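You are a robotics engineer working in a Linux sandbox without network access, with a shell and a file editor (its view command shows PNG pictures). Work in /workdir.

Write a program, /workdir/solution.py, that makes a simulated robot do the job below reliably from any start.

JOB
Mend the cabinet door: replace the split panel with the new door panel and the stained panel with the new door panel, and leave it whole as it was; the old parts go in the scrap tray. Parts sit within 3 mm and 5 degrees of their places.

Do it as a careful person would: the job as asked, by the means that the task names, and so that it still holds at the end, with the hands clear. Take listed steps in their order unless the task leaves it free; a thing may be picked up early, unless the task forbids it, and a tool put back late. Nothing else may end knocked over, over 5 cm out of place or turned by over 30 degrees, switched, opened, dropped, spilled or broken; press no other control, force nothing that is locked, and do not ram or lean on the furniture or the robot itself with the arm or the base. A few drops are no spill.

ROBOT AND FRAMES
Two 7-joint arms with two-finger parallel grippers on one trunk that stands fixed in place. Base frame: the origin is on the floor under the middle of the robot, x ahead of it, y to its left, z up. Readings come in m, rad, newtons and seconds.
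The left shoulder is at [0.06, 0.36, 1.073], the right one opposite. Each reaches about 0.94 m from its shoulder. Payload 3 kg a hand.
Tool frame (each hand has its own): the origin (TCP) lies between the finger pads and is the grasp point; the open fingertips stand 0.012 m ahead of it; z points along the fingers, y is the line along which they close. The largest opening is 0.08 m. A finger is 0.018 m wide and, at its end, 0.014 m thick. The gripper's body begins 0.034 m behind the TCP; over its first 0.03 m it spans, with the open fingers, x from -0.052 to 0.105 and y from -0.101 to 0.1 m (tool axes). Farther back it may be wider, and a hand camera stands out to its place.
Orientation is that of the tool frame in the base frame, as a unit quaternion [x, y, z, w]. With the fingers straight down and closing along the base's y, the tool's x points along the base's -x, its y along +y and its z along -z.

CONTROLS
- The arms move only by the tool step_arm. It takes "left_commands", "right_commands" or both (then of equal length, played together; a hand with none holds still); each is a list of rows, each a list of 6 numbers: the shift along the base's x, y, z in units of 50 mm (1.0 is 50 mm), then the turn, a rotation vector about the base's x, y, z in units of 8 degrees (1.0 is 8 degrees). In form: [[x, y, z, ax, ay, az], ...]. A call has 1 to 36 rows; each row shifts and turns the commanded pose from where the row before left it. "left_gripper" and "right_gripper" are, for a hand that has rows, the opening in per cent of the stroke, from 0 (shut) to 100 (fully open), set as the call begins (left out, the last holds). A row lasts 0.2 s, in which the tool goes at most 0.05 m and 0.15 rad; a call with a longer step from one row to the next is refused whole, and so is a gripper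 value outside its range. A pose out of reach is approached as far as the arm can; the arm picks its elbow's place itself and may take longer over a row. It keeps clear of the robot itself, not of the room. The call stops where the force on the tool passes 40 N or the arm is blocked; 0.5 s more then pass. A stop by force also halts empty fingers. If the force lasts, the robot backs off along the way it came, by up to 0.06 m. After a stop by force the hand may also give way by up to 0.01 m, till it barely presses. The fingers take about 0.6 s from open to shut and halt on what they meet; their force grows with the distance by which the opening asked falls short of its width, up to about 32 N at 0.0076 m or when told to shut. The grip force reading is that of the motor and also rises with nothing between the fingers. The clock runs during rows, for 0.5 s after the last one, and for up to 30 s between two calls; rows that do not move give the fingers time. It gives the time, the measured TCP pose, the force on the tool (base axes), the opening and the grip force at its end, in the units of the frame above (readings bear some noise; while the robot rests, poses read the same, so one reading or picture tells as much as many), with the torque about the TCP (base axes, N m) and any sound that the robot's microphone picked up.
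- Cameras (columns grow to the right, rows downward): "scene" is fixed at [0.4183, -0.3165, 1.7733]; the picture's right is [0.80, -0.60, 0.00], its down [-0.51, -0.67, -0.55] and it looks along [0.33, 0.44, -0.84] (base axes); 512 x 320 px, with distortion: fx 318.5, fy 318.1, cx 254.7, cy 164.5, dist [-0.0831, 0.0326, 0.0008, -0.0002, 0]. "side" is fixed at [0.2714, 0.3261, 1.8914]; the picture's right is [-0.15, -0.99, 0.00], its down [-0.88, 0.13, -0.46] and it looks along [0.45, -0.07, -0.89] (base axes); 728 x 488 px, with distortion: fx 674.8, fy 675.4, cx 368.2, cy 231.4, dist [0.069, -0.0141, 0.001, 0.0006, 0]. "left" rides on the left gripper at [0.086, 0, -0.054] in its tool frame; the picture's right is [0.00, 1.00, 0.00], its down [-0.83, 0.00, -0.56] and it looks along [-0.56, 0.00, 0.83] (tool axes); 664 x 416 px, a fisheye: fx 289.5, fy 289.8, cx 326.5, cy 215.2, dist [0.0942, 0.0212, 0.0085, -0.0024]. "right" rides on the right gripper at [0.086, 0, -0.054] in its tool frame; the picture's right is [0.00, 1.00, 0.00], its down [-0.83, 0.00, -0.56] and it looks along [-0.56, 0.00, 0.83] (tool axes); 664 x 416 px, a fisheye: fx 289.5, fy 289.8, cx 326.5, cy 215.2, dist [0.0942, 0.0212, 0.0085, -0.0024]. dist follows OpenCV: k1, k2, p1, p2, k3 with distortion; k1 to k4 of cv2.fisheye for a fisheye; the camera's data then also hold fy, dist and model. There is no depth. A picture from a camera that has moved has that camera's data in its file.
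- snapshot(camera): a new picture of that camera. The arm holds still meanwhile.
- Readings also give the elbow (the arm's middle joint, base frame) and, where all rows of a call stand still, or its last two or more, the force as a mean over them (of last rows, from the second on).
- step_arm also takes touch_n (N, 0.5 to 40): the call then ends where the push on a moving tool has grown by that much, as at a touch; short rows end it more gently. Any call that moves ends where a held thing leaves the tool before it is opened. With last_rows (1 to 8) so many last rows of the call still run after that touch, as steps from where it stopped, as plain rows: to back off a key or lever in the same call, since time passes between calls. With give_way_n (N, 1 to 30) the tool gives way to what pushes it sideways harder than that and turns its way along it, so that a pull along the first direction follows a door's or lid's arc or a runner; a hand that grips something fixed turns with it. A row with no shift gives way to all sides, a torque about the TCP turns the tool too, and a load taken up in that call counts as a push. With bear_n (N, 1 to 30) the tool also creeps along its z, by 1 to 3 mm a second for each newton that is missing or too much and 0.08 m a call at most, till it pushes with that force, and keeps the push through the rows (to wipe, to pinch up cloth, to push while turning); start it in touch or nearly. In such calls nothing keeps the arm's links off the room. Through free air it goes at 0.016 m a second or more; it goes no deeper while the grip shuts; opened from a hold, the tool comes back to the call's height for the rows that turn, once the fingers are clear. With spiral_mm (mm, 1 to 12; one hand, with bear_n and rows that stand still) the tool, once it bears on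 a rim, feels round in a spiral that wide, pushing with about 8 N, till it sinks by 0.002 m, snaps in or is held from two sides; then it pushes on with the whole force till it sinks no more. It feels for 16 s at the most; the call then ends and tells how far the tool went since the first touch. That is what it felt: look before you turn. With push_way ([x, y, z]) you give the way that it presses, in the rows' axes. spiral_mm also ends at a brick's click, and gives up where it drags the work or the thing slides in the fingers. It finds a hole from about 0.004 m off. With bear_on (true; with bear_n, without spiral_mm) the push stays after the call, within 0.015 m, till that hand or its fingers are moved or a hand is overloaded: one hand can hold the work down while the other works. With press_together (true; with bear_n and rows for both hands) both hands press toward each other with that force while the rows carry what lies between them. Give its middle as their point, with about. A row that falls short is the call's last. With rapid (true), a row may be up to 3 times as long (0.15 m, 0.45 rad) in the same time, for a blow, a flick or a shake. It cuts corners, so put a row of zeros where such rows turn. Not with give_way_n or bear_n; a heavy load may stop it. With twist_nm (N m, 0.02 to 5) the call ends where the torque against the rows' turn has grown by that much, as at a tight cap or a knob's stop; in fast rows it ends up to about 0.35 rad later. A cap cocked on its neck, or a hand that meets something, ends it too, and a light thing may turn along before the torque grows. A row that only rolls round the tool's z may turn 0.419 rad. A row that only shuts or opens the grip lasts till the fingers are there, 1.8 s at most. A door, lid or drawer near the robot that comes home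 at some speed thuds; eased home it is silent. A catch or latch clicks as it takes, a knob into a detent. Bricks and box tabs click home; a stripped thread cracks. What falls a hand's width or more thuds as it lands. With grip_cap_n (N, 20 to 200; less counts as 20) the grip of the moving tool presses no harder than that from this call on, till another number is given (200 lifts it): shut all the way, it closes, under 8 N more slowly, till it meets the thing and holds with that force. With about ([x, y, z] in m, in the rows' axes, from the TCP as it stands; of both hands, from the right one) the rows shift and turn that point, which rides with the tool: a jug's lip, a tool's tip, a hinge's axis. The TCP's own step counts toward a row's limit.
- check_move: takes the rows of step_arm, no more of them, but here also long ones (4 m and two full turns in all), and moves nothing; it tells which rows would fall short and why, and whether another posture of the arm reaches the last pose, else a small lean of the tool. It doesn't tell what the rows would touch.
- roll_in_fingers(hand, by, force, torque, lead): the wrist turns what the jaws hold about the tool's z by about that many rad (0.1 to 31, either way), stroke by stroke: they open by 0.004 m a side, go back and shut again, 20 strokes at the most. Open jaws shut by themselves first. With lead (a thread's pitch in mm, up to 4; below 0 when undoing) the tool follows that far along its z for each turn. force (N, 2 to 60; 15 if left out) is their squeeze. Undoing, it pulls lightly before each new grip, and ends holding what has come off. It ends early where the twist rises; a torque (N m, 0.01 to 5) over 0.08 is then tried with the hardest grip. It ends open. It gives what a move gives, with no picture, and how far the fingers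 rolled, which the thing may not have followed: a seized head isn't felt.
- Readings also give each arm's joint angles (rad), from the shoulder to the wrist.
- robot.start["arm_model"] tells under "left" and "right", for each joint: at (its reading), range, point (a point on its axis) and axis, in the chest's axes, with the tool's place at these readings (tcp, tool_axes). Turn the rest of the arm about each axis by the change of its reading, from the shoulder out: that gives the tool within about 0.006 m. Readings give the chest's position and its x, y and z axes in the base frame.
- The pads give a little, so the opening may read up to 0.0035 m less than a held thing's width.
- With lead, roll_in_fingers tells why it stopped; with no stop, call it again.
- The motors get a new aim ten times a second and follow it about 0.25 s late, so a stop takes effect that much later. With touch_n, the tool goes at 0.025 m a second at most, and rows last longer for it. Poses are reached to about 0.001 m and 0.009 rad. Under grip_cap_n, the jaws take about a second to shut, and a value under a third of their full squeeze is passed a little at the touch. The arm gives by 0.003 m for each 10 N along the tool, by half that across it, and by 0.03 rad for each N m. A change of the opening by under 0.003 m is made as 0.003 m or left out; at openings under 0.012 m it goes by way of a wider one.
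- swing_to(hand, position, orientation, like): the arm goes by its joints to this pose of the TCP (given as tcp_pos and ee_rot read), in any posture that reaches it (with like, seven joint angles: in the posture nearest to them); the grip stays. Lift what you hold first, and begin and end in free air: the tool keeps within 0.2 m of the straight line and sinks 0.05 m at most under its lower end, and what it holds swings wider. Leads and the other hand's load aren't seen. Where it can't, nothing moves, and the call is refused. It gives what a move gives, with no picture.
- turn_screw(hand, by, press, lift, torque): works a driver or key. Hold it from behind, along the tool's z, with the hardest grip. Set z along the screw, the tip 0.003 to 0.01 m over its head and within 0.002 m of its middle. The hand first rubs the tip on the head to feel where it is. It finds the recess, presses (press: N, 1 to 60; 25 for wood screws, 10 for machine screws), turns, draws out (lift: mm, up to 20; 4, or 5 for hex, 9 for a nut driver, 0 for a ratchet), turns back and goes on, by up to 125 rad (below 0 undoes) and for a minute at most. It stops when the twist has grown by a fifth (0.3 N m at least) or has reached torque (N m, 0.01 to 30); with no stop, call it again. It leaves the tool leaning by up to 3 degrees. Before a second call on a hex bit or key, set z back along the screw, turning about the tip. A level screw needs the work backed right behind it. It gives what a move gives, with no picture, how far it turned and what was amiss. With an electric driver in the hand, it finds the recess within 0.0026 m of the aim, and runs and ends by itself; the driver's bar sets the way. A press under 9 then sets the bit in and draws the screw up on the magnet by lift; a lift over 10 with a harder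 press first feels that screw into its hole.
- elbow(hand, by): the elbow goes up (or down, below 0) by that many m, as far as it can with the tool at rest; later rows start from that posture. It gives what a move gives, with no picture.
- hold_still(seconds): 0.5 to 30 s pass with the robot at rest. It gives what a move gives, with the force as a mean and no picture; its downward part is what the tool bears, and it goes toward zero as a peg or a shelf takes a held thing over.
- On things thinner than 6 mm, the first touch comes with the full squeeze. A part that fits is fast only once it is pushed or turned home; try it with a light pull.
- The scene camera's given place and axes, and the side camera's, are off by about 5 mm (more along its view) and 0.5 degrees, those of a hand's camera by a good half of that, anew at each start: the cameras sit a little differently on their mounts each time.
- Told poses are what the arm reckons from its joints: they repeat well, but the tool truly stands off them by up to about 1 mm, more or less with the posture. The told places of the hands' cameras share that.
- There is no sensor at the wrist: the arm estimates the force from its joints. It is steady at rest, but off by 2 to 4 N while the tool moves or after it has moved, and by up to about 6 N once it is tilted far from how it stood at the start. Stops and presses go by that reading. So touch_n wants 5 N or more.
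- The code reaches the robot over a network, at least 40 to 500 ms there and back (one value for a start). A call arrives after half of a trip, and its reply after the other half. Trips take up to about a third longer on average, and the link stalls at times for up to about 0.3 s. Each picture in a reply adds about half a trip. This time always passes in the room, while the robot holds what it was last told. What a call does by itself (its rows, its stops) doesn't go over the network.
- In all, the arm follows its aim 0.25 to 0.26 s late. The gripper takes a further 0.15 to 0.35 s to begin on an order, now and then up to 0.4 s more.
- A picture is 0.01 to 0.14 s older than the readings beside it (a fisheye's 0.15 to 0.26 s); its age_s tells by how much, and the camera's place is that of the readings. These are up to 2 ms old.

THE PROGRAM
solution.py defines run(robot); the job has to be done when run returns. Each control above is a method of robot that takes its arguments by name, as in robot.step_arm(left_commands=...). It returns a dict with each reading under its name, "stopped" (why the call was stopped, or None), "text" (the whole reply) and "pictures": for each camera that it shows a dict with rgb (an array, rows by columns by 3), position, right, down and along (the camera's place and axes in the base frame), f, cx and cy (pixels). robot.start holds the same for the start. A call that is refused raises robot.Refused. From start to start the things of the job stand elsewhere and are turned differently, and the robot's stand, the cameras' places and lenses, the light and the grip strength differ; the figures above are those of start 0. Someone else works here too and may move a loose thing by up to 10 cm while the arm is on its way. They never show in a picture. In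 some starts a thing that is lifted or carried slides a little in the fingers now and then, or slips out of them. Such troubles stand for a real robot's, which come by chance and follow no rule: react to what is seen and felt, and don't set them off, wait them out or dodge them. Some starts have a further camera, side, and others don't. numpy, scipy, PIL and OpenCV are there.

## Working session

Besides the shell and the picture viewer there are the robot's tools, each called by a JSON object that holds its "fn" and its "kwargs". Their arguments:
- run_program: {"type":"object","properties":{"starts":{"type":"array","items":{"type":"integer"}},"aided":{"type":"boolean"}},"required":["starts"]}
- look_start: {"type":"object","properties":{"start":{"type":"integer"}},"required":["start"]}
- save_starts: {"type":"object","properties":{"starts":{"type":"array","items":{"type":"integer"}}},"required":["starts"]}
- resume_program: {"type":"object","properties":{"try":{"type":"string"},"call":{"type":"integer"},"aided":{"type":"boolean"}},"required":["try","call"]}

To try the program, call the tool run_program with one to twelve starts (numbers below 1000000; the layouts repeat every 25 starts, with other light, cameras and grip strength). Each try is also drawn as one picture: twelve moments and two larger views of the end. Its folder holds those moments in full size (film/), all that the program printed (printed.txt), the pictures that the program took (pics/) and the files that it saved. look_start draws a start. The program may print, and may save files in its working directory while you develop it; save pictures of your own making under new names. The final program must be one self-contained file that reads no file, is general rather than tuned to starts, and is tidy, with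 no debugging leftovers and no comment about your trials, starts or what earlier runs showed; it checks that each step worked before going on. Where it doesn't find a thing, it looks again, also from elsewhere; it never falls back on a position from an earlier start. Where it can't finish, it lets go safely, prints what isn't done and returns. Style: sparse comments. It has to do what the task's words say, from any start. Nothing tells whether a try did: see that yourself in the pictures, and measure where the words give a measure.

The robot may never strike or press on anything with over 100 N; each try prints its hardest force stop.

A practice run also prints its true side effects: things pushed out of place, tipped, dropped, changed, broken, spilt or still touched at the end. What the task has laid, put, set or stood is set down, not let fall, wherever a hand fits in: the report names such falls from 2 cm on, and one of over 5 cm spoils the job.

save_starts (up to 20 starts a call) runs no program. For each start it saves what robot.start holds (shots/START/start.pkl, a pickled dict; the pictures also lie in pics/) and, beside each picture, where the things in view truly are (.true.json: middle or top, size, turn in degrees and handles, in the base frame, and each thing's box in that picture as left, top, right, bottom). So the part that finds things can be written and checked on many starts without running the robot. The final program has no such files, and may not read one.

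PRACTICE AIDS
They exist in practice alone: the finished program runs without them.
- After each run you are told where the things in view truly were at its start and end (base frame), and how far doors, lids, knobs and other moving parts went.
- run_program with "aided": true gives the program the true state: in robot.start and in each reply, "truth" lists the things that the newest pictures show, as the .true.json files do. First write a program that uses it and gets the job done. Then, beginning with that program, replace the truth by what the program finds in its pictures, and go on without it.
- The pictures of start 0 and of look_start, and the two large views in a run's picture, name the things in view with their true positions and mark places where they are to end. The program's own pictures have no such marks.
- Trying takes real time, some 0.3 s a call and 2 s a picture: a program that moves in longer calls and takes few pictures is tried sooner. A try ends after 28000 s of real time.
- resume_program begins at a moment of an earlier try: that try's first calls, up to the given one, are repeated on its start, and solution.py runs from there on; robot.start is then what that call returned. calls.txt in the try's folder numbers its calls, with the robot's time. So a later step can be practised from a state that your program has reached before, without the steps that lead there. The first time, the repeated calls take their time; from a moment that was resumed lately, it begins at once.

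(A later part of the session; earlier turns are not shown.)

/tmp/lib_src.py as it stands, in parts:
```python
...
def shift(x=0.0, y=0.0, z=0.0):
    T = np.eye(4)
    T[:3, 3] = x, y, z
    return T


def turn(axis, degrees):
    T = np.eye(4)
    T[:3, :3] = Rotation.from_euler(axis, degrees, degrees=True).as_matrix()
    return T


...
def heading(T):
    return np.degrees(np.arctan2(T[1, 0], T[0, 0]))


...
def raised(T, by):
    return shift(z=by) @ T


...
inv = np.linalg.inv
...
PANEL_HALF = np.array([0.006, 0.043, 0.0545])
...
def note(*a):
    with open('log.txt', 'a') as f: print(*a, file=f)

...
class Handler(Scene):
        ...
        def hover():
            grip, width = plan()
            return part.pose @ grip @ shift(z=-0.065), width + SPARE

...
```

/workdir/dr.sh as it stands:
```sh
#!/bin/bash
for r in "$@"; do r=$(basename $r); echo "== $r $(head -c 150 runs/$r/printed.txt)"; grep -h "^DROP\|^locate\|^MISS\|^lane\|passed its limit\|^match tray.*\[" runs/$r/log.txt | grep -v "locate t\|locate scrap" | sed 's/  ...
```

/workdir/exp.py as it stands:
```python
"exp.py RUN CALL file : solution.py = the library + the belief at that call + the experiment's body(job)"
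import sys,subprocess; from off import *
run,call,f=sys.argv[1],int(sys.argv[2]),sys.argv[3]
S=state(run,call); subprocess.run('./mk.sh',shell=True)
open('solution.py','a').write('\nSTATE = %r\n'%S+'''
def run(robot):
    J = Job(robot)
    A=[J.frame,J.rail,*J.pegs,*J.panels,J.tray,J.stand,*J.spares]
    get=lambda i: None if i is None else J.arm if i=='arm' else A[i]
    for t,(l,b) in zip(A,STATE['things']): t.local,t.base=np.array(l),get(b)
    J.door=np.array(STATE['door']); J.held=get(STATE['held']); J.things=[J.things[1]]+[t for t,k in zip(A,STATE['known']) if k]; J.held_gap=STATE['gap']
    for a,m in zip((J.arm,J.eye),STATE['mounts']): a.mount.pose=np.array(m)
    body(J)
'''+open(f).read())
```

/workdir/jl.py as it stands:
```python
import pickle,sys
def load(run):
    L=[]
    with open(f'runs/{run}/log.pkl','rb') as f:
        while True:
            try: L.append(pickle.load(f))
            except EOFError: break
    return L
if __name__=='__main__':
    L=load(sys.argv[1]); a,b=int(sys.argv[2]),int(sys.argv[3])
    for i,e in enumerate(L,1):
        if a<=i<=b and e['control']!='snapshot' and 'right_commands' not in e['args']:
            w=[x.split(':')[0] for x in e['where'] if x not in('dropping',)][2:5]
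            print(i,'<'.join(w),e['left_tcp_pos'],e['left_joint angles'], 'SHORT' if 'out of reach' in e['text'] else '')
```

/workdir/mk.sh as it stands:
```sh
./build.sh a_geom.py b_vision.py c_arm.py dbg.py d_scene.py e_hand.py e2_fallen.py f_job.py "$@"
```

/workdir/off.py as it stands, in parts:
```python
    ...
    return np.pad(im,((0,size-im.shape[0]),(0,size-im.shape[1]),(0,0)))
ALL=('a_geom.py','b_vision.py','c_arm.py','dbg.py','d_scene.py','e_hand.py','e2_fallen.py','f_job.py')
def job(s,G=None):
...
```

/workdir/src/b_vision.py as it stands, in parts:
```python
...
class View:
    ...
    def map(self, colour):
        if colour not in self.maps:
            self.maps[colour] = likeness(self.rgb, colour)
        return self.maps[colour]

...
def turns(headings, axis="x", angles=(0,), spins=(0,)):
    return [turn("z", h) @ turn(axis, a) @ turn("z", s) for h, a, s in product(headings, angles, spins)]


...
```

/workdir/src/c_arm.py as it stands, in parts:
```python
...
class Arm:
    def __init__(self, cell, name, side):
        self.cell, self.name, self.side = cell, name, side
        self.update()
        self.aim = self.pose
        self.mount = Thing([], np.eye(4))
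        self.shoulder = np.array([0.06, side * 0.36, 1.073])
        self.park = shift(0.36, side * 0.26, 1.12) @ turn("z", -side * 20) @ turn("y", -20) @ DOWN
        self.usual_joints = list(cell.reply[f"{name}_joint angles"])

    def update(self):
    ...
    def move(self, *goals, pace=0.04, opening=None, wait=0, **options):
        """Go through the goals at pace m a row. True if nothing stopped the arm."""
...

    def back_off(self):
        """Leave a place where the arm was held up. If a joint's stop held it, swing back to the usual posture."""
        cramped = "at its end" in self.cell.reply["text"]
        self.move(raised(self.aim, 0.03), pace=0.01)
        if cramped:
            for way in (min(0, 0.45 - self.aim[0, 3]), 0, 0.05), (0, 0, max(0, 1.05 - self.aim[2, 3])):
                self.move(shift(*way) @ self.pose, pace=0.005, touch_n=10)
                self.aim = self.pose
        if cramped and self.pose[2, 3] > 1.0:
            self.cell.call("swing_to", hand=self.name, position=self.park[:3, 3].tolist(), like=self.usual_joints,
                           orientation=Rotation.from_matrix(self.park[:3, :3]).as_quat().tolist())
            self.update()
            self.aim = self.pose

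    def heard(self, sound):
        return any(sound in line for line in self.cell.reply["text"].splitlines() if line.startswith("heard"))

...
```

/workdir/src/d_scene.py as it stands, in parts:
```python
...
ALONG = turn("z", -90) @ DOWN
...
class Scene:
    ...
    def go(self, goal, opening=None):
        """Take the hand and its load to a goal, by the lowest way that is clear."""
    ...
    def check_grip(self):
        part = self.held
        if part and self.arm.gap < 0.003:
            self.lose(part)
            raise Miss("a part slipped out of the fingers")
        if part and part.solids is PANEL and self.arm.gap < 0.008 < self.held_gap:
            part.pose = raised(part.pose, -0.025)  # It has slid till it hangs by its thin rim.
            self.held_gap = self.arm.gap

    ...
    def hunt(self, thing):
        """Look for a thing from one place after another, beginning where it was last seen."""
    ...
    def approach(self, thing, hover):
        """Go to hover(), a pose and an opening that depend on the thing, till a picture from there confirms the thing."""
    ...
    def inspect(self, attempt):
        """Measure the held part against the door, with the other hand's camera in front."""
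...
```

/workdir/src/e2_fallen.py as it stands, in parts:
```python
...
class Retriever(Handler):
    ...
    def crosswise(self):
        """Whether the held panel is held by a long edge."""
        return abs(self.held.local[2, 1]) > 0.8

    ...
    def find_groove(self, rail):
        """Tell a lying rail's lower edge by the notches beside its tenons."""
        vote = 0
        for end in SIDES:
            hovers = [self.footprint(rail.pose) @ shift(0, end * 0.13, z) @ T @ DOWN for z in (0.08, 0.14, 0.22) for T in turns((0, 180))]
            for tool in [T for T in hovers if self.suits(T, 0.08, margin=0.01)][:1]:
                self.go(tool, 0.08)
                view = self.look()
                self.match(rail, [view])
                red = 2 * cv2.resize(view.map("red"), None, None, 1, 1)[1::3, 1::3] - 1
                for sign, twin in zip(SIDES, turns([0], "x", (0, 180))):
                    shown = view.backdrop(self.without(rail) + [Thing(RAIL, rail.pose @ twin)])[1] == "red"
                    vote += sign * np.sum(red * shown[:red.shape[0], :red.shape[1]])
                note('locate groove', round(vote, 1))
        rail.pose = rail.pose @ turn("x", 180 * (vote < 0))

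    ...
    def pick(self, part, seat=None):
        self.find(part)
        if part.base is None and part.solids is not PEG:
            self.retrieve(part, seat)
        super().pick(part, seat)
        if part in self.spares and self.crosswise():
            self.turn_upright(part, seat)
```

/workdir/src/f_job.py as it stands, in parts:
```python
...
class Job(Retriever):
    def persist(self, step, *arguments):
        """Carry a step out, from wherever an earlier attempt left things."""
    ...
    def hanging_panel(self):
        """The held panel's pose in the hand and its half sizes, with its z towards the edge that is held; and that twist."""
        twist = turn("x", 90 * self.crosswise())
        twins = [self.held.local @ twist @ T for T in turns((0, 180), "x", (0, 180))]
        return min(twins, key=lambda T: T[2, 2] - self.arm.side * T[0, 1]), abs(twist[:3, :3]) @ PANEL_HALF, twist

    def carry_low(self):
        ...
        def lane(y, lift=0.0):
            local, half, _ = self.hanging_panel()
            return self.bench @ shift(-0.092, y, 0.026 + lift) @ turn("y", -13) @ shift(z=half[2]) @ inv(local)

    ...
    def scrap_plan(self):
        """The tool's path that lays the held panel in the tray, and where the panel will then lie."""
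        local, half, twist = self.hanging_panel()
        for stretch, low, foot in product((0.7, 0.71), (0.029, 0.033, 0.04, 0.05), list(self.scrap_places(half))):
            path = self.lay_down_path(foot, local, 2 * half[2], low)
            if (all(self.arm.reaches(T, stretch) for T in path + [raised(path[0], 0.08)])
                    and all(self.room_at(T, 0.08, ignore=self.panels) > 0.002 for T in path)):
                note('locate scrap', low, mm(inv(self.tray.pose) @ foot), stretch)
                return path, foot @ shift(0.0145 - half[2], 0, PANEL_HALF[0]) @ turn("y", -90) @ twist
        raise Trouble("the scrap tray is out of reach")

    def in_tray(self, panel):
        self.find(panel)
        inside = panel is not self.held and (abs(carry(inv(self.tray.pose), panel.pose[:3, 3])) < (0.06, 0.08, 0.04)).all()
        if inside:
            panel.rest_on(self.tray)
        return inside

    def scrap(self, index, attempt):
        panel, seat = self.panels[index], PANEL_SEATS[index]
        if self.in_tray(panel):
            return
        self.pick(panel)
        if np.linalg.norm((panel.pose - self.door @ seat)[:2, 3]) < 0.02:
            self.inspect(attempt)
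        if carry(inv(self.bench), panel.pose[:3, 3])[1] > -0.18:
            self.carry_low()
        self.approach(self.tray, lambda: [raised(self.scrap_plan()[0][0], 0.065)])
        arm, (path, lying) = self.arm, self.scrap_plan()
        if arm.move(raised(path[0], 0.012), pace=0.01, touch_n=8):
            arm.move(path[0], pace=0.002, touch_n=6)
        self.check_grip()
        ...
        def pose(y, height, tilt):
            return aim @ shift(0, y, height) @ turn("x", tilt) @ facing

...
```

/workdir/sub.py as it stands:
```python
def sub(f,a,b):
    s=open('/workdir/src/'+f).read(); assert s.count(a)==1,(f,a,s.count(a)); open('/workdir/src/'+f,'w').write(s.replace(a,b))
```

{"fn": "resume_program", "kwargs": {"try": "048_start3", "call": 75, "aided": true}}

```text
start 3: the program crashed; ended at 180 s after 7 calls; force stops 0; side effects: door split is still touched; picture: runs/050_start3/film.png
truly, at the start (base frame, m): door rail middle [0.71, 0.29, 0.911], turned -90.0 degrees; door panel middle [0.685, 0.587, 0.802], turned -69.0 degrees; door panel middle [0.741, 0.609, 0.802], turned -69.0 degrees; door panel middle [0.71, 0.189, 0.841], turned -90.0 degrees; walnut peg middle [0.7, 0.449, 0.911], turned -90.0 degrees; walnut peg middle [0.7, 0.131, 0.911], turned -90.0 degrees; split panel middle [0.71, 0.391, 0.841], turned -90.0 degrees; stained panel middle [0.71, 0.29, 0.841], turned -90.0 degrees; scrap tray inside top [0.712, -0.067, 0.746], turned -117.0 degrees; scrap tray middle [0.712, -0.067, 0.757], turned -117.0 degrees; panelled door frame middle [0.71, 0.29, 0.842], turned -90.0 degrees
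truly, at the end (base frame, m): door rail middle [0.587, 0.29, 0.761], turned -90.0 degrees; door panel middle [0.685, 0.587, 0.802], turned -69.0 degrees; door panel middle [0.741, 0.609, 0.802], turned -69.0 degrees; door panel middle [0.71, 0.189, 0.841], turned -90.0 degrees; walnut peg middle [0.631, 0.413, 0.747], turned -91.0 degrees; walnut peg middle [0.629, 0.173, 0.747], turned -90.0 degrees; split panel middle [0.48, 0.059, 0.981], turned 88.0 degrees; stained panel middle [0.71, 0.29, 0.841], turned -90.0 degrees; scrap tray inside top [0.712, -0.067, 0.746], turned -117.0 degrees; scrap tray middle [0.712, -0.067, 0.757], turned -117.0 degrees; panelled door frame middle [0.71, 0.29, 0.842], turned -90.0 degrees
Traceback (most recent call last):
  File "solution.py", line 668, in call
    self.reply = {**self.reply, **getattr(self.robot, control)(**arguments)}
                                  ~~~~~~~~~~~~~~~~~~~~~~~~~~~~^^^^^^^^^^^^^
Refused: it found no way there; nothing moved

During handling of the above exception, another exception occurred:

Traceback (most recent call last):
  File "solution.py", line 1776, in run
    body(J)
    ~~~~^^^
  File "solution.py", line 1780, in body
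    J.persist(J.scrap, 0)
    ~~~~~~~~~^^^^^^^^^^^^
  File "solution.py", line 1454, in persist
    return step(*arguments, attempt)
  File "solution.py", line 1583, in scrap
    self.approach(self.tray, lambda: [raised(self.scrap_plan()[0][0], 0.065)])
    ~~~~~~~~~~~~~^^^^^^^^^^^^^^^^^^^^^^^^^^^^^^^^^^^^^^^^^^^^^^^^^^^^^^^^^^^^^
  File "solution.py", line 944, in approach
    self.go(*hover())
    ~~~~~~~^^^^^^^^^^
  File "solution.py", line 786, in go
    arm.back_off()
    ~~~~~~~~~~~~^^
  File "solution.py", line 641, in back_off
    self.cell.call("swing_to", hand=self.name, position=self.park[:3, 3].tolist(), like=self.usual_joints,
    ~~~~~~~~~~~~~~^^^^^^^^^^^^^^^^^^^^^^^^^^^^^^^^^^^^^^^^^^^^^^^^^^^^^^^^^^^^^^^^^^^^^^^^^^^^^^^^^^^^^^^^
  File "solution.py", line 682, in _dbg_call
    r = _call(self, control, **a)
  File "solution.py", line 670, in call
    raise Trouble(f"the robot refused a call ({refusal})")
<run_path>.Trouble: the robot refused a call (it found no way there; nothing moved)
```

```bash
cd /workdir; python3 jl.py 050_start3 0 30 | cut -c1-140; cat > ex/unt2.py <<'E'

def body(J):
    arm=J.arm; like=[-0.202, -0.332, 0.023, 2.414, 0.009, 1.058, -0.185]
    def show(t): r=J.cell.reply; note('J',t,r['left_tcp_pos'],r['left_joint angles'],r['clock'],'SHORT' if 'out of reach' in r['text'] else '')
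    show('start')
    U=shift(0.56,0.36,1.02)@turn('y',-45)@ALONG
    arm.move(shift(-0.05,0,0.05)@arm.aim); show('up'); arm.aim=arm.pose
    arm.move(U); show('U'); arm.aim=arm.pose
    arm.move(shift(0.56,0.36,1.02)@ALONG); show('upright'); arm.aim=arm.pose
    arm.move(shift(0.6,0.05,1.02)@ALONG); show('side'); arm.aim=arm.pose
E
python3 exp.py 048_start3 75 ex/unt2.py
```

```text
1 go<approach<scrap [0.6023, 0.0544, 0.922] [0.712, 0.609, -0.044, 1.602, 2.588, -0.564, -3.646] SHORT
2 go<approach<scrap [0.6147, 0.0492, 0.9194] [0.637, 0.637, 0.042, 1.56, 2.538, -0.567, -3.663] SHORT
3 go<approach<scrap [0.6255, 0.0438, 0.9173] [0.576, 0.663, 0.119, 1.525, 2.477, -0.569, -3.663] SHORT
4 go<approach<scrap [0.6247, 0.0446, 0.926] [0.579, 0.642, 0.119, 1.541, 2.464, -0.569, -3.651] SHORT
5 go<approach<scrap [0.4484, 0.0443, 0.9557] [0.911, 0.23, 0.077, 2.203, 2.147, -0.531, -2.997] 
6 go<approach<scrap [0.4478, 0.0452, 1.0275] [1.763, 0.208, -0.927, 2.047, 2.735, -0.571, -3.63] SHORT
replay ended Stop(75)
```

{"fn": "resume_program", "kwargs": {"try": "048_start3", "call": 75, "aided": true}}

```text
start 3: the program ran to its end; ended at 173 s after 4 calls; force stops 0; side effects: door split is still touched; picture: runs/051_start3/film.png
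truly, at the start (base frame, m): door rail middle [0.71, 0.29, 0.911], turned -90.0 degrees; door panel middle [0.685, 0.587, 0.802], turned -69.0 degrees; door panel middle [0.741, 0.609, 0.802], turned -69.0 degrees; door panel middle [0.71, 0.189, 0.841], turned -90.0 degrees; walnut peg middle [0.7, 0.449, 0.911], turned -90.0 degrees; walnut peg middle [0.7, 0.131, 0.911], turned -90.0 degrees; split panel middle [0.71, 0.391, 0.841], turned -90.0 degrees; stained panel middle [0.71, 0.29, 0.841], turned -90.0 degrees; scrap tray inside top [0.712, -0.067, 0.746], turned -117.0 degrees; scrap tray middle [0.712, -0.067, 0.757], turned -117.0 degrees; panelled door frame middle [0.71, 0.29, 0.842], turned -90.0 degrees
truly, at the end (base frame, m): door rail middle [0.587, 0.29, 0.761], turned -90.0 degrees; door panel middle [0.685, 0.587, 0.802], turned -69.0 degrees; door panel middle [0.741, 0.609, 0.802], turned -69.0 degrees; door panel middle [0.71, 0.189, 0.841], turned -90.0 degrees; walnut peg middle [0.631, 0.413, 0.747], turned -91.0 degrees; walnut peg middle [0.629, 0.173, 0.747], turned -90.0 degrees; split panel middle [0.6, 0.065, 0.961], turned 90.0 degrees; stained panel middle [0.71, 0.29, 0.841], turned -90.0 degrees; scrap tray inside top [0.712, -0.067, 0.746], turned -117.0 degrees; scrap tray middle [0.712, -0.067, 0.757], turned -117.0 degrees; panelled door frame middle [0.71, 0.29, 0.842], turned -90.0 degrees
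```

```bash
cd /workdir; grep '^J' runs/051_start3/log.txt | cut -c1-250
```

```text
J start [0.5898, 0.0591, 0.9017] [0.634, 0.613, 0.101, 1.688, 2.36, -0.572, -3.395] 162.8 
J up [0.5397, 0.0591, 0.952] [0.892, 0.438, -0.157, 1.817, 2.588, -0.574, -3.529] 164.3 
J U [0.5596, 0.3603, 1.0186] [0.812, -0.182, -0.621, 2.721, 0.792, -0.3, -2.271] 166.9 
J upright [0.5607, 0.3602, 1.0209] [-0.344, -0.087, 0.339, 2.306, 0.038, 0.913, -1.6] 170.2 
J side [0.6006, 0.0507, 1.0198] [0.023, 0.316, 0.546, 1.838, -0.187, 1.045, -0.927] 172.8 
```

```bash
cd /workdir; python3 - <<'E'
from sub import sub
s=open('src/c_arm.py').read()
a=s.index('    def back_off(self):'); b=s.index('    def heard(self')
s=s[:a]+'''    def back_off(self):
        """Leave a place where the arm was held up, and unbend a wrist that has gone over backwards."""
        backwards = self.cell.reply[f"{self.name}_joint angles"][5] < -0.5
        self.move(raised(self.aim, 0.03), pace=0.01)
        if backwards:
            ahead, facing = shift(0.55, self.shoulder[1], 1.04), turn("z", heading(self.pose)) @ turn("x", 180)
            for goal in shift(0.54 - self.pose[0, 3], 0, 0.03) @ self.pose, ahead @ turn("y", -45) @ facing, ahead @ facing:
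                self.aim = self.pose
                self.move(goal, pace=0.02)

'''+s[b:]
s=s.replace('''        self.usual_joints = list(cell.reply[f"{name}_joint angles"])\n''','')
open('src/c_arm.py','w').write(s)
E
cat > ex/unt.py <<'E'

def body(J):
    J.persist(J.scrap, 0)
E
python3 exp.py 048_start3 75 ex/unt.py
```

```text
replay ended Stop(75)
```

{"fn": "resume_program", "kwargs": {"try": "048_start3", "call": 75, "aided": true}}

```text
start 3: the program ran to its end; ended at 200 s after 19 calls; force stops 0; side effects: none; picture: runs/052_start3/film.png
truly, at the start (base frame, m): door rail middle [0.71, 0.29, 0.911], turned -90.0 degrees; door panel middle [0.685, 0.587, 0.802], turned -69.0 degrees; door panel middle [0.741, 0.609, 0.802], turned -69.0 degrees; door panel middle [0.71, 0.189, 0.841], turned -90.0 degrees; walnut peg middle [0.7, 0.449, 0.911], turned -90.0 degrees; walnut peg middle [0.7, 0.131, 0.911], turned -90.0 degrees; split panel middle [0.71, 0.391, 0.841], turned -90.0 degrees; stained panel middle [0.71, 0.29, 0.841], turned -90.0 degrees; scrap tray inside top [0.712, -0.067, 0.746], turned -117.0 degrees; scrap tray middle [0.712, -0.067, 0.757], turned -117.0 degrees; panelled door frame middle [0.71, 0.29, 0.842], turned -90.0 degrees
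truly, at the end (base frame, m): door rail middle [0.587, 0.29, 0.761], turned -90.0 degrees; door panel middle [0.685, 0.587, 0.802], turned -69.0 degrees; door panel middle [0.741, 0.609, 0.802], turned -69.0 degrees; door panel middle [0.71, 0.189, 0.841], turned -90.0 degrees; walnut peg middle [0.631, 0.413, 0.747], turned -91.0 degrees; walnut peg middle [0.629, 0.173, 0.747], turned -90.0 degrees; split panel middle [0.75, -0.021, 0.752], turned 63.0 degrees; stained panel middle [0.71, 0.29, 0.841], turned -90.0 degrees; scrap tray inside top [0.713, -0.068, 0.746], turned -117.0 degrees; scrap tray middle [0.713, -0.068, 0.757], turned -117.0 degrees; panelled door frame middle [0.71, 0.29, 0.842], turned -90.0 degrees; leaflet middle [1.071, -0.038, 0.873], turned -96.0 degrees
```

```bash
cd /workdir; python3 jl.py 052_start3 0 50 | cut -c1-140; grep -v '^#' runs/052_start3/log.txt
```

```text
1 go<approach<scrap [0.6023, 0.0544, 0.922] [0.712, 0.609, -0.044, 1.602, 2.588, -0.564, -3.646] SHORT
2 go<approach<scrap [0.6147, 0.0492, 0.9194] [0.637, 0.637, 0.042, 1.56, 2.538, -0.567, -3.663] SHORT
3 go<approach<scrap [0.6259, 0.0441, 0.9175] [0.583, 0.663, 0.11, 1.525, 2.478, -0.569, -3.663] SHORT
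4 go<approach<scrap [0.6247, 0.0444, 0.9261] [0.572, 0.644, 0.126, 1.538, 2.473, -0.571, -3.66] SHORT
5 go<approach<scrap [0.5405, 0.045, 0.957] [0.623, 0.405, 0.199, 1.883, 2.304, -0.562, -3.367] 
6 go<approach<scrap [0.5506, 0.3601, 1.0381] [0.581, -0.222, -0.337, 2.67, 1.169, -0.243, -2.714] 
7 go<approach<scrap [0.5492, 0.3605, 1.0411] [-0.744, -0.188, 0.723, 2.313, 0.152, 0.972, -1.792] 
8 go<approach<carry_low [0.6062, 0.3392, 0.9191] [-0.663, 0.204, 0.675, 2.379, -0.344, 0.394, -1.276] 
10 go<carry_low<scrap [0.6055, 0.0585, 0.9089] [-0.098, 0.452, 0.63, 2.054, -0.682, 0.609, -0.571] 
11 go<approach<scrap [0.7629, -0.0202, 0.9082] [0.031, 0.888, 0.572, 1.47, -0.871, 0.468, -1.023] 
13 persist<body [0.7635, -0.02, 0.8697] [0.047, 0.956, 0.541, 1.447, -0.935, 0.415, -0.976] 
14 persist<body [0.7636, -0.0198, 0.8698] [0.047, 0.956, 0.541, 1.445, -0.935, 0.415, -0.976] 
15 persist<body [0.7634, -0.0198, 0.8699] [0.052, 0.953, 0.532, 1.447, -0.942, 0.414, -0.967] 
16 persist<body [0.7634, -0.0198, 0.8699] [0.052, 0.953, 0.532, 1.447, -0.942, 0.414, -0.967] 
17 persist<body [0.725, -0.0001, 0.7886] [0.063, 1.002, 0.482, 1.525, -0.951, 0.405, -0.946] 
18 scrap<persist<body [0.7247, 0.0, 0.8785] [-0.014, 0.838, 0.588, 1.607, -0.85, 0.508, -1.023] 
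locate scrap 0.029 [66. 47.  6.  0.  0.  0.] 0.7
MISS scrap the arm did not get where it was sent
match red 0.89 0.4 0.0
locate scrap 0.029 [66. 47.  6.  0.  0.  0.] 0.7
match tray 0.76 1.1 0.1
locate scrap 0.029 [66. 47.  6.  0.  0.  0.] 0.7
feed tray 26.4
match tray 0.58 [-1.1 10.1  0.6  0.8 -0.8 -1. ]
```

```bash
cd /workdir; python3 - <<'E'
from sub import sub
sub('d_scene.py','''            part.pose = raised(part.pose, -0.025)  # It has slid till it hangs by its thin rim.
''','''            part.local = shift(z=0.025) @ part.local  # It has slid till it hangs by its thin rim.
''')
sub('e2_fallen.py','''                red = 2 * cv2.resize(view.map("red"), None, None, 1, 1)[1::3, 1::3] - 1
''','''                red = 2 * view.map("red")[1::3, 1::3] - 1
''')
E
cat > src/z_cfg.py <<'E'

DROP_SEED, DROP_STOP = 3, True
DROP_WHAT = [("scrap the split panel", 0.17, 0.88)]
E
./mk.sh z_cfg.py z_drop.py
```

```text
(no output)
```

{"fn": "run_program", "kwargs": {"starts": [8,9,10,11,12,13,14,15], "aided": true}}

```text
start 8: the program ran to its end; ended at 192 s after 78 calls; force stops 0; side effects: none; picture: runs/053_start8/film.png
truly, at the start (base frame, m): door rail middle [0.71, 0.24, 0.911], turned -90.0 degrees; door panel middle [0.792, 0.558, 0.802], turned -111.0 degrees; door panel middle [0.848, 0.536, 0.802], turned -111.0 degrees; door panel middle [0.71, 0.139, 0.841], turned -90.0 degrees; walnut peg middle [0.7, 0.399, 0.911], turned -90.0 degrees; walnut peg middle [0.7, 0.081, 0.911], turned -90.0 degrees; split panel middle [0.71, 0.341, 0.841], turned -90.0 degrees; stained panel middle [0.71, 0.24, 0.841], turned -90.0 degrees; scrap tray inside top [0.732, -0.105, 0.746], turned -77.0 degrees; panelled door frame middle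 [0.71, 0.24, 0.842], turned -90.0 degrees
truly, at the end (base frame, m): door rail middle [0.581, 0.24, 0.761], turned -92.0 degrees; door panel middle [0.792, 0.558, 0.802], turned -111.0 degrees; door panel middle [0.848, 0.536, 0.802], turned -111.0 degrees; door panel middle [0.71, 0.139, 0.841], turned -90.0 degrees; walnut peg middle [0.629, 0.357, 0.747], turned -90.0 degrees; walnut peg middle [0.638, 0.102, 0.747], turned 153.0 degrees; split panel middle [0.626, 0.134, 0.764], turned 178.0 degrees; stained panel middle [0.71, 0.24, 0.841], turned -90.0 degrees; scrap tray inside top [0.732, -0.105, 0.746], turned -77.0 degrees; panelled door frame middle [0.71, 0.24, 0.842], turned -90.0 degrees; scrap tray middle [0.732, -0.105, 0.757], turned -77.0 degrees
Not done: scrap the split panel, because a fallen part is out of reach.

start 9: the program ran to its end; ended at 221 s after 99 calls; force stops 0; side effects: none; picture: runs/053_start9/film.png
truly, at the start (base frame, m): door rail middle [0.71, 0.24, 0.911], turned -90.0 degrees; door panel middle [0.622, 0.544, 0.802], turned -60.0 degrees; door panel middle [0.674, 0.573, 0.802], turned -60.0 degrees; door panel middle [0.71, 0.139, 0.841], turned -90.0 degrees; walnut peg middle [0.7, 0.399, 0.911], turned -90.0 degrees; walnut peg middle [0.7, 0.081, 0.911], turned -90.0 degrees; split panel middle [0.71, 0.341, 0.841], turned -90.0 degrees; stained panel middle [0.71, 0.24, 0.841], turned -90.0 degrees; scrap tray inside top [0.792, -0.088, 0.746], turned -82.0 degrees; scrap tray middle [0.792, -0.088, 0.757], turned -82.0 degrees; panelled door frame middle [0.71, 0.24, 0.842], turned -90.0 degrees
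truly, at the end (base frame, m): door rail middle [0.587, 0.24, 0.761], turned -90.0 degrees; door panel middle [0.622, 0.544, 0.802], turned -60.0 degrees; door panel middle [0.674, 0.573, 0.802], turned -60.0 degrees; door panel middle [0.71, 0.139, 0.841], turned -90.0 degrees; walnut peg middle [0.63, 0.357, 0.747], turned -90.0 degrees; walnut peg middle [0.63, 0.123, 0.747], turned -91.0 degrees; split panel middle [0.814, -0.061, 0.752], turned 94.0 degrees; stained panel middle [0.71, 0.24, 0.841], turned -90.0 degrees; scrap tray inside top [0.792, -0.088, 0.746], turned -82.0 degrees; scrap tray middle [0.792, -0.088, 0.757], turned -82.0 degrees; panelled door frame middle [0.71, 0.24, 0.842], turned -90.0 degrees; leaflet middle [1.075, -0.092, 0.873], turned -102.0 degrees

start 10: the program ran to its end; ended at 691 s after 263 calls; force stops 1, the hardest at 40 N; side effects: none; picture: runs/053_start10/film.png
truly, at the start (base frame, m): door rail middle [0.71, 0.24, 0.911], turned -90.0 degrees; door panel middle [0.705, 0.525, 0.802], turned -112.0 degrees; door panel middle [0.761, 0.502, 0.802], turned -112.0 degrees; door panel middle [0.71, 0.139, 0.841], turned -90.0 degrees; walnut peg middle [0.7, 0.399, 0.911], turned -90.0 degrees; walnut peg middle [0.7, 0.081, 0.911], turned -90.0 degrees; split panel middle [0.71, 0.341, 0.841], turned -90.0 degrees; stained panel middle [0.71, 0.24, 0.841], turned -90.0 degrees; scrap tray inside top [0.711, -0.131, 0.746], turned -93.0 degrees; panelled door frame middle [0.71, 0.24, 0.842], turned -90.0 degrees
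truly, at the end (base frame, m): door rail middle [0.576, 0.24, 0.761], turned -86.0 degrees; door panel middle [0.689, 0.717, 0.802], turned 149.0 degrees; door panel middle [0.646, 0.674, 0.802], turned 149.0 degrees; door panel middle [0.71, 0.14, 0.841], turned -90.0 degrees; walnut peg middle [0.64, 0.359, 0.752], turned -98.0 degrees; walnut peg middle [0.632, 0.118, 0.747], turned -90.0 degrees; split panel middle [0.748, -0.133, 0.752], turned -6.0 degrees; stained panel middle [0.71, 0.24, 0.841], turned -90.0 degrees; scrap tray inside top [0.711, -0.131, 0.746], turned -93.0 degrees; scrap tray middle [0.711, -0.131, 0.757], turned -93.0 degrees; leaflet middle [0.926, -0.069, 0.873], turned -90.0 degrees; panelled door frame middle [0.71, 0.241, 0.842], turned -90.0 degrees

start 11: the program ran to its end; ended at 167 s after 82 calls; force stops 0; side effects: none; picture: runs/053_start11/film.png
truly, at the start (base frame, m): door rail middle [0.71, 0.29, 0.911], turned -90.0 degrees; door panel middle [0.697, 0.601, 0.802], turned -108.0 degrees; door panel middle [0.754, 0.582, 0.802], turned -108.0 degrees; door panel middle [0.71, 0.189, 0.841], turned -90.0 degrees; walnut peg middle [0.7, 0.449, 0.911], turned -90.0 degrees; walnut peg middle [0.7, 0.131, 0.911], turned -90.0 degrees; split panel middle [0.71, 0.391, 0.841], turned -90.0 degrees; stained panel middle [0.71, 0.29, 0.841], turned -90.0 degrees; scrap tray inside top [0.699, -0.091, 0.746], turned -113.0 degrees; scrap tray middle [0.699, -0.091, 0.757], turned -113.0 degrees; panelled door frame middle [0.71, 0.29, 0.842], turned -90.0 degrees
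truly, at the end (base frame, m): door rail middle [0.587, 0.289, 0.761], turned -90.0 degrees; door panel middle [0.697, 0.601, 0.802], turned -108.0 degrees; door panel middle [0.754, 0.582, 0.802], turned -108.0 degrees; door panel middle [0.71, 0.189, 0.841], turned -90.0 degrees; walnut peg middle [0.631, 0.407, 0.747], turned -90.0 degrees; walnut peg middle [0.635, 0.146, 0.747], turned 11.0 degrees; split panel middle [0.715, -0.104, 0.752], turned 57.0 degrees; stained panel middle [0.71, 0.29, 0.841], turned -90.0 degrees; scrap tray inside top [0.699, -0.091, 0.746], turned -113.0 degrees; scrap tray middle [0.699, -0.091, 0.757], turned -113.0 degrees; leaflet middle [0.983, -0.067, 0.873], turned -82.0 degrees; panelled door frame middle [0.71, 0.29, 0.842], turned -90.0 degrees

start 12: the program ran to its end; ended at 304 s after 114 calls; force stops 1, the hardest at 43 N; side effects: door split was dropped, not set down; picture: runs/053_start12/film.png
truly, at the start (base frame, m): door rail middle [0.71, 0.29, 0.911], turned -90.0 degrees; door panel middle [0.71, 0.595, 0.802], turned -112.0 degrees; door panel middle [0.766, 0.573, 0.802], turned -112.0 degrees; door panel middle [0.71, 0.189, 0.841], turned -90.0 degrees; walnut peg middle [0.7, 0.449, 0.911], turned -90.0 degrees; walnut peg middle [0.7, 0.131, 0.911], turned -90.0 degrees; split panel middle [0.71, 0.391, 0.841], turned -90.0 degrees; stained panel middle [0.71, 0.29, 0.841], turned -90.0 degrees; scrap tray inside top [0.739, -0.066, 0.746], turned -80.0 degrees; panelled door frame middle [0.71, 0.29, 0.842], turned -90.0 degrees
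truly, at the end (base frame, m): door rail middle [0.571, 0.289, 0.761], turned -85.0 degrees; door panel middle [0.71, 0.595, 0.802], turned -112.0 degrees; door panel middle [0.766, 0.573, 0.802], turned -112.0 degrees; door panel middle [0.71, 0.19, 0.841], turned -90.0 degrees; walnut peg middle [0.59, 0.442, 0.747], turned -95.0 degrees; walnut peg middle [0.631, 0.168, 0.747], turned -90.0 degrees; split panel middle [0.621, 0.379, 0.75], turned -177.0 degrees; stained panel middle [0.71, 0.292, 0.841], turned -90.0 degrees; scrap tray inside top [0.739, -0.066, 0.746], turned -80.0 degrees; panelled door frame middle [0.71, 0.291, 0.842], turned -90.0 degrees; panel stand middle [0.738, 0.584, 0.764], turned -112.0 degrees
Not done: scrap the split panel, because a fallen part is out of reach.

start 13: the program ran to its end; ended at 217 s after 113 calls; force stops 0; side effects: none; picture: runs/053_start13/film.png
truly, at the start (base frame, m): door rail middle [0.71, 0.29, 0.911], turned -90.0 degrees; door panel middle [0.658, 0.568, 0.802], turned -88.0 degrees; door panel middle [0.718, 0.571, 0.802], turned -88.0 degrees; door panel middle [0.71, 0.189, 0.841], turned -90.0 degrees; walnut peg middle [0.7, 0.449, 0.911], turned -90.0 degrees; walnut peg middle [0.7, 0.131, 0.911], turned -90.0 degrees; split panel middle [0.71, 0.391, 0.841], turned -90.0 degrees; stained panel middle [0.71, 0.29, 0.841], turned -90.0 degrees; scrap tray inside top [0.666, -0.094, 0.746], turned -91.0 degrees; scrap tray middle [0.666, -0.094, 0.757], turned -91.0 degrees; panelled door frame middle [0.71, 0.29, 0.842], turned -90.0 degrees; leaflet middle [0.973, 0.035, 0.873], turned -78.0 degrees
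truly, at the end (base frame, m): door rail middle [0.588, 0.291, 0.761], turned -90.0 degrees; door panel middle [0.658, 0.568, 0.802], turned -88.0 degrees; door panel middle [0.718, 0.571, 0.802], turned -88.0 degrees; door panel middle [0.71, 0.189, 0.841], turned -90.0 degrees; walnut peg middle [0.63, 0.413, 0.747], turned -90.0 degrees; walnut peg middle [0.631, 0.166, 0.747], turned -86.0 degrees; split panel middle [0.689, 0.029, 0.773], turned 135.0 degrees; stained panel middle [0.71, 0.29, 0.841], turned -90.0 degrees; scrap tray inside top [0.666, -0.095, 0.746], turned -91.0 degrees; scrap tray middle [0.666, -0.095, 0.757], turned -91.0 degrees; leaflet middle [0.973, 0.035, 0.873], turned -78.0 degrees; panelled door frame middle [0.71, 0.29, 0.842], turned -90.0 degrees
Stopped because the panel does not come down in the tray. Not done: scrap the split panel.

start 14: the program ran to its end; ended at 295 s after 108 calls; force stops 0; side effects: door split was dropped, not set down; picture: runs/053_start14/film.png
truly, at the start (base frame, m): door rail middle [0.71, 0.29, 0.911], turned -90.0 degrees; door panel middle [0.678, 0.647, 0.802], turned -114.0 degrees; door panel middle [0.733, 0.623, 0.802], turned -114.0 degrees; door panel middle [0.71, 0.189, 0.841], turned -90.0 degrees; walnut peg middle [0.7, 0.449, 0.911], turned -90.0 degrees; walnut peg middle [0.7, 0.131, 0.911], turned -90.0 degrees; split panel middle [0.71, 0.391, 0.841], turned -90.0 degrees; stained panel middle [0.71, 0.29, 0.841], turned -90.0 degrees; scrap tray inside top [0.682, -0.075, 0.746], turned -99.0 degrees; scrap tray middle [0.682, -0.075, 0.757], turned -99.0 degrees
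truly, at the end (base frame, m): door rail middle [0.562, 0.285, 0.761], turned -83.0 degrees; door panel middle [0.678, 0.647, 0.802], turned -114.0 degrees; door panel middle [0.733, 0.623, 0.802], turned -114.0 degrees; door panel middle [0.71, 0.189, 0.841], turned -90.0 degrees; walnut peg middle [0.633, 0.403, 0.747], turned -86.0 degrees; walnut peg middle [0.633, 0.168, 0.747], turned -90.0 degrees; split panel middle [0.621, 0.52, 0.746], turned -38.0 degrees; stained panel middle [0.71, 0.291, 0.841], turned -90.0 degrees; scrap tray inside top [0.682, -0.075, 0.746], turned -99.0 degrees; panel stand middle [0.705, 0.635, 0.764], turned -114.0 degrees; panelled door frame middle [0.71, 0.291, 0.842], turned -90.0 degrees
Not done: scrap the split panel, because a fallen part is out of reach.

start 15: the program ran to its end; ended at 187 s after 87 calls; force stops 0; side effects: none; picture: runs/053_start15/film.png
truly, at the start (base frame, m): door rail middle [0.71, 0.29, 0.911], turned -90.0 degrees; door panel middle [0.701, 0.554, 0.802], turned -80.0 degrees; door panel middle [0.76, 0.564, 0.802], turned -80.0 degrees; door panel middle [0.71, 0.189, 0.841], turned -90.0 degrees; walnut peg middle [0.7, 0.449, 0.911], turned -90.0 degrees; walnut peg middle [0.7, 0.131, 0.911], turned -90.0 degrees; split panel middle [0.71, 0.391, 0.841], turned -90.0 degrees; stained panel middle [0.71, 0.29, 0.841], turned -90.0 degrees; scrap tray inside top [0.76, -0.095, 0.746], turned -98.0 degrees; panelled door frame middle [0.71, 0.29, 0.842], turned -90.0 degrees
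truly, at the end (base frame, m): door rail middle [0.587, 0.29, 0.761], turned -90.0 degrees; door panel middle [0.701, 0.554, 0.802], turned -80.0 degrees; door panel middle [0.76, 0.564, 0.802], turned -80.0 degrees; door panel middle [0.71, 0.189, 0.841], turned -90.0 degrees; walnut peg middle [0.63, 0.407, 0.747], turned -90.0 degrees; walnut peg middle [0.631, 0.173, 0.747], turned -90.0 degrees; split panel middle [0.799, -0.039, 0.752], turned 82.0 degrees; stained panel middle [0.71, 0.29, 0.841], turned -90.0 degrees; scrap tray inside top [0.764, -0.09, 0.746], turned -98.0 degrees; panelled door frame middle [0.71, 0.29, 0.842], turned -90.0 degrees; scrap tray middle [0.764, -0.09, 0.757], turned -98.0 degrees; leaflet middle [1.026, 0.041, 0.873], turned -83.0 degrees
```

```bash
cd /workdir; N=16 ./dr.sh runs/053_start{8,9,11,12,13,14,15}; N=40 ./dr.sh runs/053_start10 | cut -c1-100
```

```text
== 053_start8 Not done: scrap the split panel, because a fallen part is out of reach.
lane
DROP scrap the split panel [0.6003, 0.0103, 0.8991] 0.0
MISS scrap a part slipped out of the fingers
locate pale 3 0.86 [624.7 135.4 761.5 -80.8 49.5 44.8]
== 053_start9 
DROP scrap the split panel [0.7035, 0.3204, 1.0489] 0.0
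MISS scrap a part slipped out of the fingers
locate pale 3 0.79 [710. 342.5 839. -0.3 0.1 -0.2]
lane
match tray 0.91 [-3.3 -3.7 -8.7 -3.7 -0.4 -0.9]
== 053_start11 
lane
DROP scrap the split panel [0.5992, 0.1782, 0.8441] 0.0064
match tray 0.86 [ -2.7 -14.9 3.4 -0.3 0.5 0.3]
== 053_start12 Not done: scrap the split panel, because a fallen part is out of reach.
DROP scrap the split panel [0.5993, 0.3412, 0.908] 0.0
MISS scrap a part slipped out of the fingers
locate pale 3 0.85 [628.9 401.6 769.4 89.5 42.8 -51.5]
locate drag left 10 10 [ -0. 0. -10.5 0. 0. 80. ] [628.9 401.6 739.9 0. 0. 81.3] [598.9 536.6 739.9 0. 0. 81.3
locate pale 3 0.88 [629.4 401.9 766.7 91.2 44.4 -50.7]
#90 226s move:609<drag:1290<retrieve:1425 l [0.6369, 0.3758, 0.7946] F [4.6, -4.6, -0.6] g 0.0395 stopped in r
locate pale 3 0.83 [628. 376.4 762.5 -90.4 32.1 63.4]
locate drag left 11 2 [ -0. 0. -10.5 0. 0. 120. ] [628. 376.4 739.9 0. 0. 111.3] [628. 391.4 739.9 0. 0. 126.3
locate pale 3 0.81 [620.1 380.3 749.1 70.8 62. -62.5]
== 053_start13 Stopped because the panel does not come down in the tray. Not done: scrap the split panel.
lane
DROP scrap the split panel [0.5989, 0.1809, 0.8464] 0.0113
MISS scrap the panel does not come down in the tray
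MISS scrap the panel does not come down in the tray
MISS scrap the panel does not come down in the tray
MISS scrap the panel does not come down in the tray
MISS scrap the panel does not come down in the tray
MISS scrap the panel does not come down in the tray
MISS scrap the panel does not come down in the tray
MISS scrap the panel does not come down in the tray
== 053_start14 Not done: scrap the split panel, because a fallen part is out of reach.
DROP scrap the split panel [0.641, 0.3534, 1.0703] 0.0
MISS scrap a part slipped out of the fingers
locate pale 3 0.91 [628.2 408.9 771.3 119.2 35.4 -70.7]
locate drag left 10 10 [ -0. 0. -10.5 0. 0. 40. ] [628.2 408.9 740.2 0. 0. 50.6] [613.2 543.9 740.2 0. 0. 50.6
locate drag left 8 2 [ 7.5 -2.7 -13. -27.8 4.9 157.8] [ 618. 509.2 740.2 -0. -0. -110.8] [ 633. 509.2 740.2 -0
locate drag left 7 3 [ -7.5 -2.7 -13. -3.5 19.8 19.8] [ 629.4 510.4 740.2 -0. -0. -125.9] [ 629.4 510.4 740.2 
locate drag left 3 3 [ -0. 0. -10.5 -0. 0. -40. ] [ 624.6 510.8 740.2 -0. -0. -127. ] [ 609.6 540.8 740.2 -0. 
== 053_start15 
lane
DROP scrap the split panel [0.5991, 0.2178, 0.8455] 0.0059
match tray 0.38 [-1. 6.9 -4.4 11.1 4.9 -3.4]
locate pale 3 0.91 [801.1 -37.6 752. 6.3 90.4 -5.5]
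== 053_start10 
DROP scrap the split panel [0.5987, 0.29, 0.894] 0.0
MISS scrap a part slipped out of the fingers
locate pale 3 0.82 [630.2 336. 765.8 -78.9 47. 49.4]
locate drag left 11 11 [ -0. 0. -10.5 0. 0. 100. ] [630.2 336. 739.2 0. 0. 90.6] [600.2 486. 739.2 0
locate pale 3 0.95 [621.7 427.5 752.3 68. 58.8 -68.1]
locate drag left 5 5 [ -0. 0. -10.5 -0. -0. -100. ] [621.7 427.5 739.2 -0. -0. -91.4] [606.7 487.5 7
locate drag left 6 2 [ -0. 0. -10.5 -0. -0. -120. ] [619.7 472. 739.2 -0. -0. -93.7] [ 604.7 487. 73
locate pale 3 0.96 [617.7 472.5 747.7 -70.8 65.5 59.7]
#110 303s move:609<drag:1290<retrieve:1425 l [0.6147, 0.4747, 0.771] F [-0.7, 0.2, 3.8] g 0.0397 sto
locate drag left 2 2 [ -0. 0. -10.5 0. 0. 120. ] [616.7 477.5 739.2 0. 0. 99.8] [601.7 492.5 739.2 0
locate drag left 7 7 [ -0. 0. -10.5 0. 0. 120. ] [609.7 486.7 739.2 0. 0. 93.4] [609.7 561.7 739.2 0
locate pale 3 0.94 [609. 486.8 747.9 70.9 64.4 -60. ]
locate pale 3 0.95 [609.4 561.8 744.5 -73.2 67.5 73.1]
locate drag left 6 2 [ 4. 6.9 -13. 20.9 12.1 -118.6] [609.4 561.8 739.2 0. 0. 95.1] [609.4 561.8 739
locate drag left 6 3 [ 13.8 11.6 -13.7 38.8 14.1 -135.4] [607.1 561.7 739.2 0. 0. 91.1] [607.1 561.7
locate drag left 5 4 [-16.9 -6.2 -13.7 -5.6 31.7 19.5] [ 602. 562.6 739.2 -0. -0. -100.4] [ 602. 562
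MISS scrap a part lies where the fingers cannot take it
locate drag left 4 3 [ -7.5 -2.7 -13. -3.5 19.8 19.8] [ 596.2 564.4 739.2 -0. -0. -110.4] [ 596.2 56
locate drag left 3 3 [ -8. 0. -13. 0. 20. 0.] [ 593.9 564.8 739.2 -0. -0. -126.9] [ 608.9 564.8 739.
locate drag left 2 2 [ -8. 0. -13. 0. 20. 0.] [ 606.3 565.8 739.2 -0. -0. -138.8] [ 606.3 550.8 739.
locate drag left 2 2 [ -8. 0. -13. 0. 20. 0.] [ 606.7 554.5 739.2 -0. -0. -149.7] [ 606.7 554.5 739.
locate drag left 2 2 [ -8. 0. -13. 0. 20. 0.] [ 603.5 556. 739.2 -0. -0. -152.4] [ 603.5 556. 739.2 
locate drag left 2 2 [ -8. 0. -13. 0. 20. 0.] [ 603.8 556.2 739.2 -0. -0. -152.8] [ 603.8 556.2 739.
locate scoop left [ 586.2 543.9 754.2 36.8 -175.4 -5.1]
MISS scrap a lying panel did not come up
locate pale 3 0.96 [ 582.2 600.7 745.7 115.7 18.9 -115.4]
locate scoop left [560.3 599.4 754.2 -31.4 176.6 -5.1]
match tray 0.91 [-2.1 0.7 2.6 -3.6 -1.4 0.3]
```

```bash
cd /workdir; cat events.py | head -30; python3 - <<'E'
from jl import load
import numpy as np
L=load('053_start10'); last=None
for i,e in enumerate(L,1):
    for t in e.get('truth') or []:
        if t['name']=='door panel' and t['centre'][2]<.82 and t['centre'][0]>-1:
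            pass
    P=[t for t in e.get('truth') or [] if t['name']=='door panel' and t['centre'][2]<.82]
    if len(P)==2:
        c=np.mean([t['centre'] for t in P],0)
        if last is None or np.linalg.norm(c-last)>.003: print(i,c.round(3),P[0]['yaw'],e['where'][:4])
        last=c
E
```

```text
"true events in aided runs: slides in the fingers, things moved"
import sys; from off import *
from scipy.spatial.transform import Rotation as Ro
from scipy.optimize import linear_sum_assignment as lsa
def events(run):
    L=log(run); known=[]; prev=None; print('==',run,'%d calls'%len(L))
    for i,e in enumerate(L):
        T=[t for t in e.get('truth') or [] if 'centre' in t]
        if e['control']=='snapshot' and False: continue
        p=np.array(e['left_tcp_pos']); R=Ro.from_quat(e['left_ee_rot']).as_matrix(); holding=e['left_grasp_force']>15
        w='<'.join(x.split(':')[0] for x in e['where'][2:5])
        for name in set(t['name'] for t in T):
            A=[t for t in T if t['name']==name]; K=[k for k in known if k['name']==name]
            C=np.array([[min(np.linalg.norm(np.array(t['centre'])-k['c']),np.linalg.norm(R.T@(np.array(t['centre'])-p)-k['l']) if k['held'] else 9) for k in K]+[.5]*len(A) for t in A])
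            for a,b in zip(*lsa(C)):
                t=A[a]; c=np.array(t['centre']); l=R.T@(c-p)
                if b>=len(K): known.append(dict(name=name,c=c,l=l,held=False,yaw=t['yaw'],n=i)); continue
                k=K[b]; dw=c-k['c']; dl=l-k['l']; near=np.linalg.norm(l)<{'walnut peg':.02}.get(name,.055) and name not in('panelled door frame','panel stand')
                held=holding and (near or k['held']) and np.linalg.norm(l)<.08
                if k['held'] and holding and np.linalg.norm(dl)>.0025: print(' #%d'%(i+1),w,name,'slid',(dl*1000).round(),'gap',e['left_finger_gap'],'at',c)
                elif not k['held'] and not held and (np.linalg.norm(dw)>.004 or abs((t['yaw']-k['yaw']+90)%180-90)>4) and not any(x.startswith('scrap') for x in e['where'][:3]): print(' #%d'%(i+1),w,name,'moved',(dw*1000).round(),t['yaw']-k['yaw'],'since #%d'%(k['n']+1),'to',c)
                k.update(c=c,l=l,held=held,yaw=t['yaw'],n=i)
for r in sys.argv[1:]: events(r)
1 [0.733 0.514 0.802] -112.0 ['dropping', 'move:609', 'travel:620', 'calibrate:834']
94 [0.74  0.534 0.802] -127.0 ['dropping', 'move:609', 'drag:1290', 'retrieve:1425']
110 [0.702 0.562 0.802] -150.0 ['dropping', 'move:609', 'drag:1290', 'retrieve:1425']
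135 [0.666 0.634 0.802] 174.0 ['dropping', 'move:609', 'drag:1290', 'retrieve:1425']
136 [0.665 0.686 0.802] 155.0 ['dropping', 'move:609', 'drag:1290', 'retrieve:1425']
224 [0.668 0.696 0.802] 149.0 ['dropping', 'move:609', 'scoop:1314', 'retrieve:1424']
```

```bash
cd /workdir; cp -r src bak/v4a; python3 - <<'E'
from sub import sub
sub('f_job.py','''        """The held panel's pose in the hand and its half sizes, with its z towards the edge that is held; and that twist."""
        twist = turn("x", 90 * self.crosswise())
        twins = [self.held.local @ twist @ T for T in turns((0, 180), "x", (0, 180))]
        return min(twins, key=lambda T: T[2, 2] - self.arm.side * T[0, 1]), abs(twist[:3, :3]) @ PANEL_HALF, twist
''','''        """A box round the held panel that lies about in line with the fingers: its pose in the hand, and its half sizes."""
        twins = [self.held.local @ T for T in turns((0, 180), "x", (0, 90, 180, 270))]
        local = min(twins, key=lambda T: T[2, 2] - self.arm.side * T[0, 1])
        tip = np.degrees(np.arcsin(local[2, 1]))
        local = local @ turn("x", tip - np.clip(tip, -8, 8))
        return local, abs(inv(local) @ self.held.local)[:3, :3] @ PANEL_HALF
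''')
sub('f_job.py','''            local, half, _ = self.hanging_panel()
''','''            local, half = self.hanging_panel()
''')
sub('f_job.py','''        local, half, twist = self.hanging_panel()
''','''        local, half = self.hanging_panel()
''')
sub('f_job.py','''@ turn("y", -90) @ twist
''','''@ turn("y", -90) @ inv(local) @ self.held.local
''')
sub('f_job.py','''        if self.in_tray(panel):
            return
        self.pick(panel)
''','''        if panel.base is None and not attempt:
            self.hunt(panel)
        if self.in_tray(panel):
            return
        self.pick(panel)
''')
sub('f_job.py','''        self.approach(self.tray, lambda: [raised(self.scrap_plan()[0][0], 0.065)])
        arm, (path, lying) = self.arm, self.scrap_plan()
''','''        self.approach(self.tray, hover)
        if self.arm is self.cell.left and (attempt or self.held_gap < 0.008):
            with suppress(Miss):
                self.inspect(attempt)
            self.check_grip()
            self.go(*hover())
        arm, (path, lying) = self.arm, self.scrap_plan()
''')
E
grep -n "def scrap(" -A14 src/f_job.py
```

```text
138:    def scrap(self, index, attempt):
139-        panel, seat = self.panels[index], PANEL_SEATS[index]
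140-        if panel.base is None and not attempt:
141-            self.hunt(panel)
142-        if self.in_tray(panel):
143-            return
144-        self.pick(panel)
145-        if np.linalg.norm((panel.pose - self.door @ seat)[:2, 3]) < 0.02:
146-            self.inspect(attempt)
147-        if carry(inv(self.bench), panel.pose[:3, 3])[1] > -0.18:
148-            self.carry_low()
149-        self.approach(self.tray, hover)
150-        if self.arm is self.cell.left and (attempt or self.held_gap < 0.008):
151-            with suppress(Miss):
152-                self.inspect(attempt)
```

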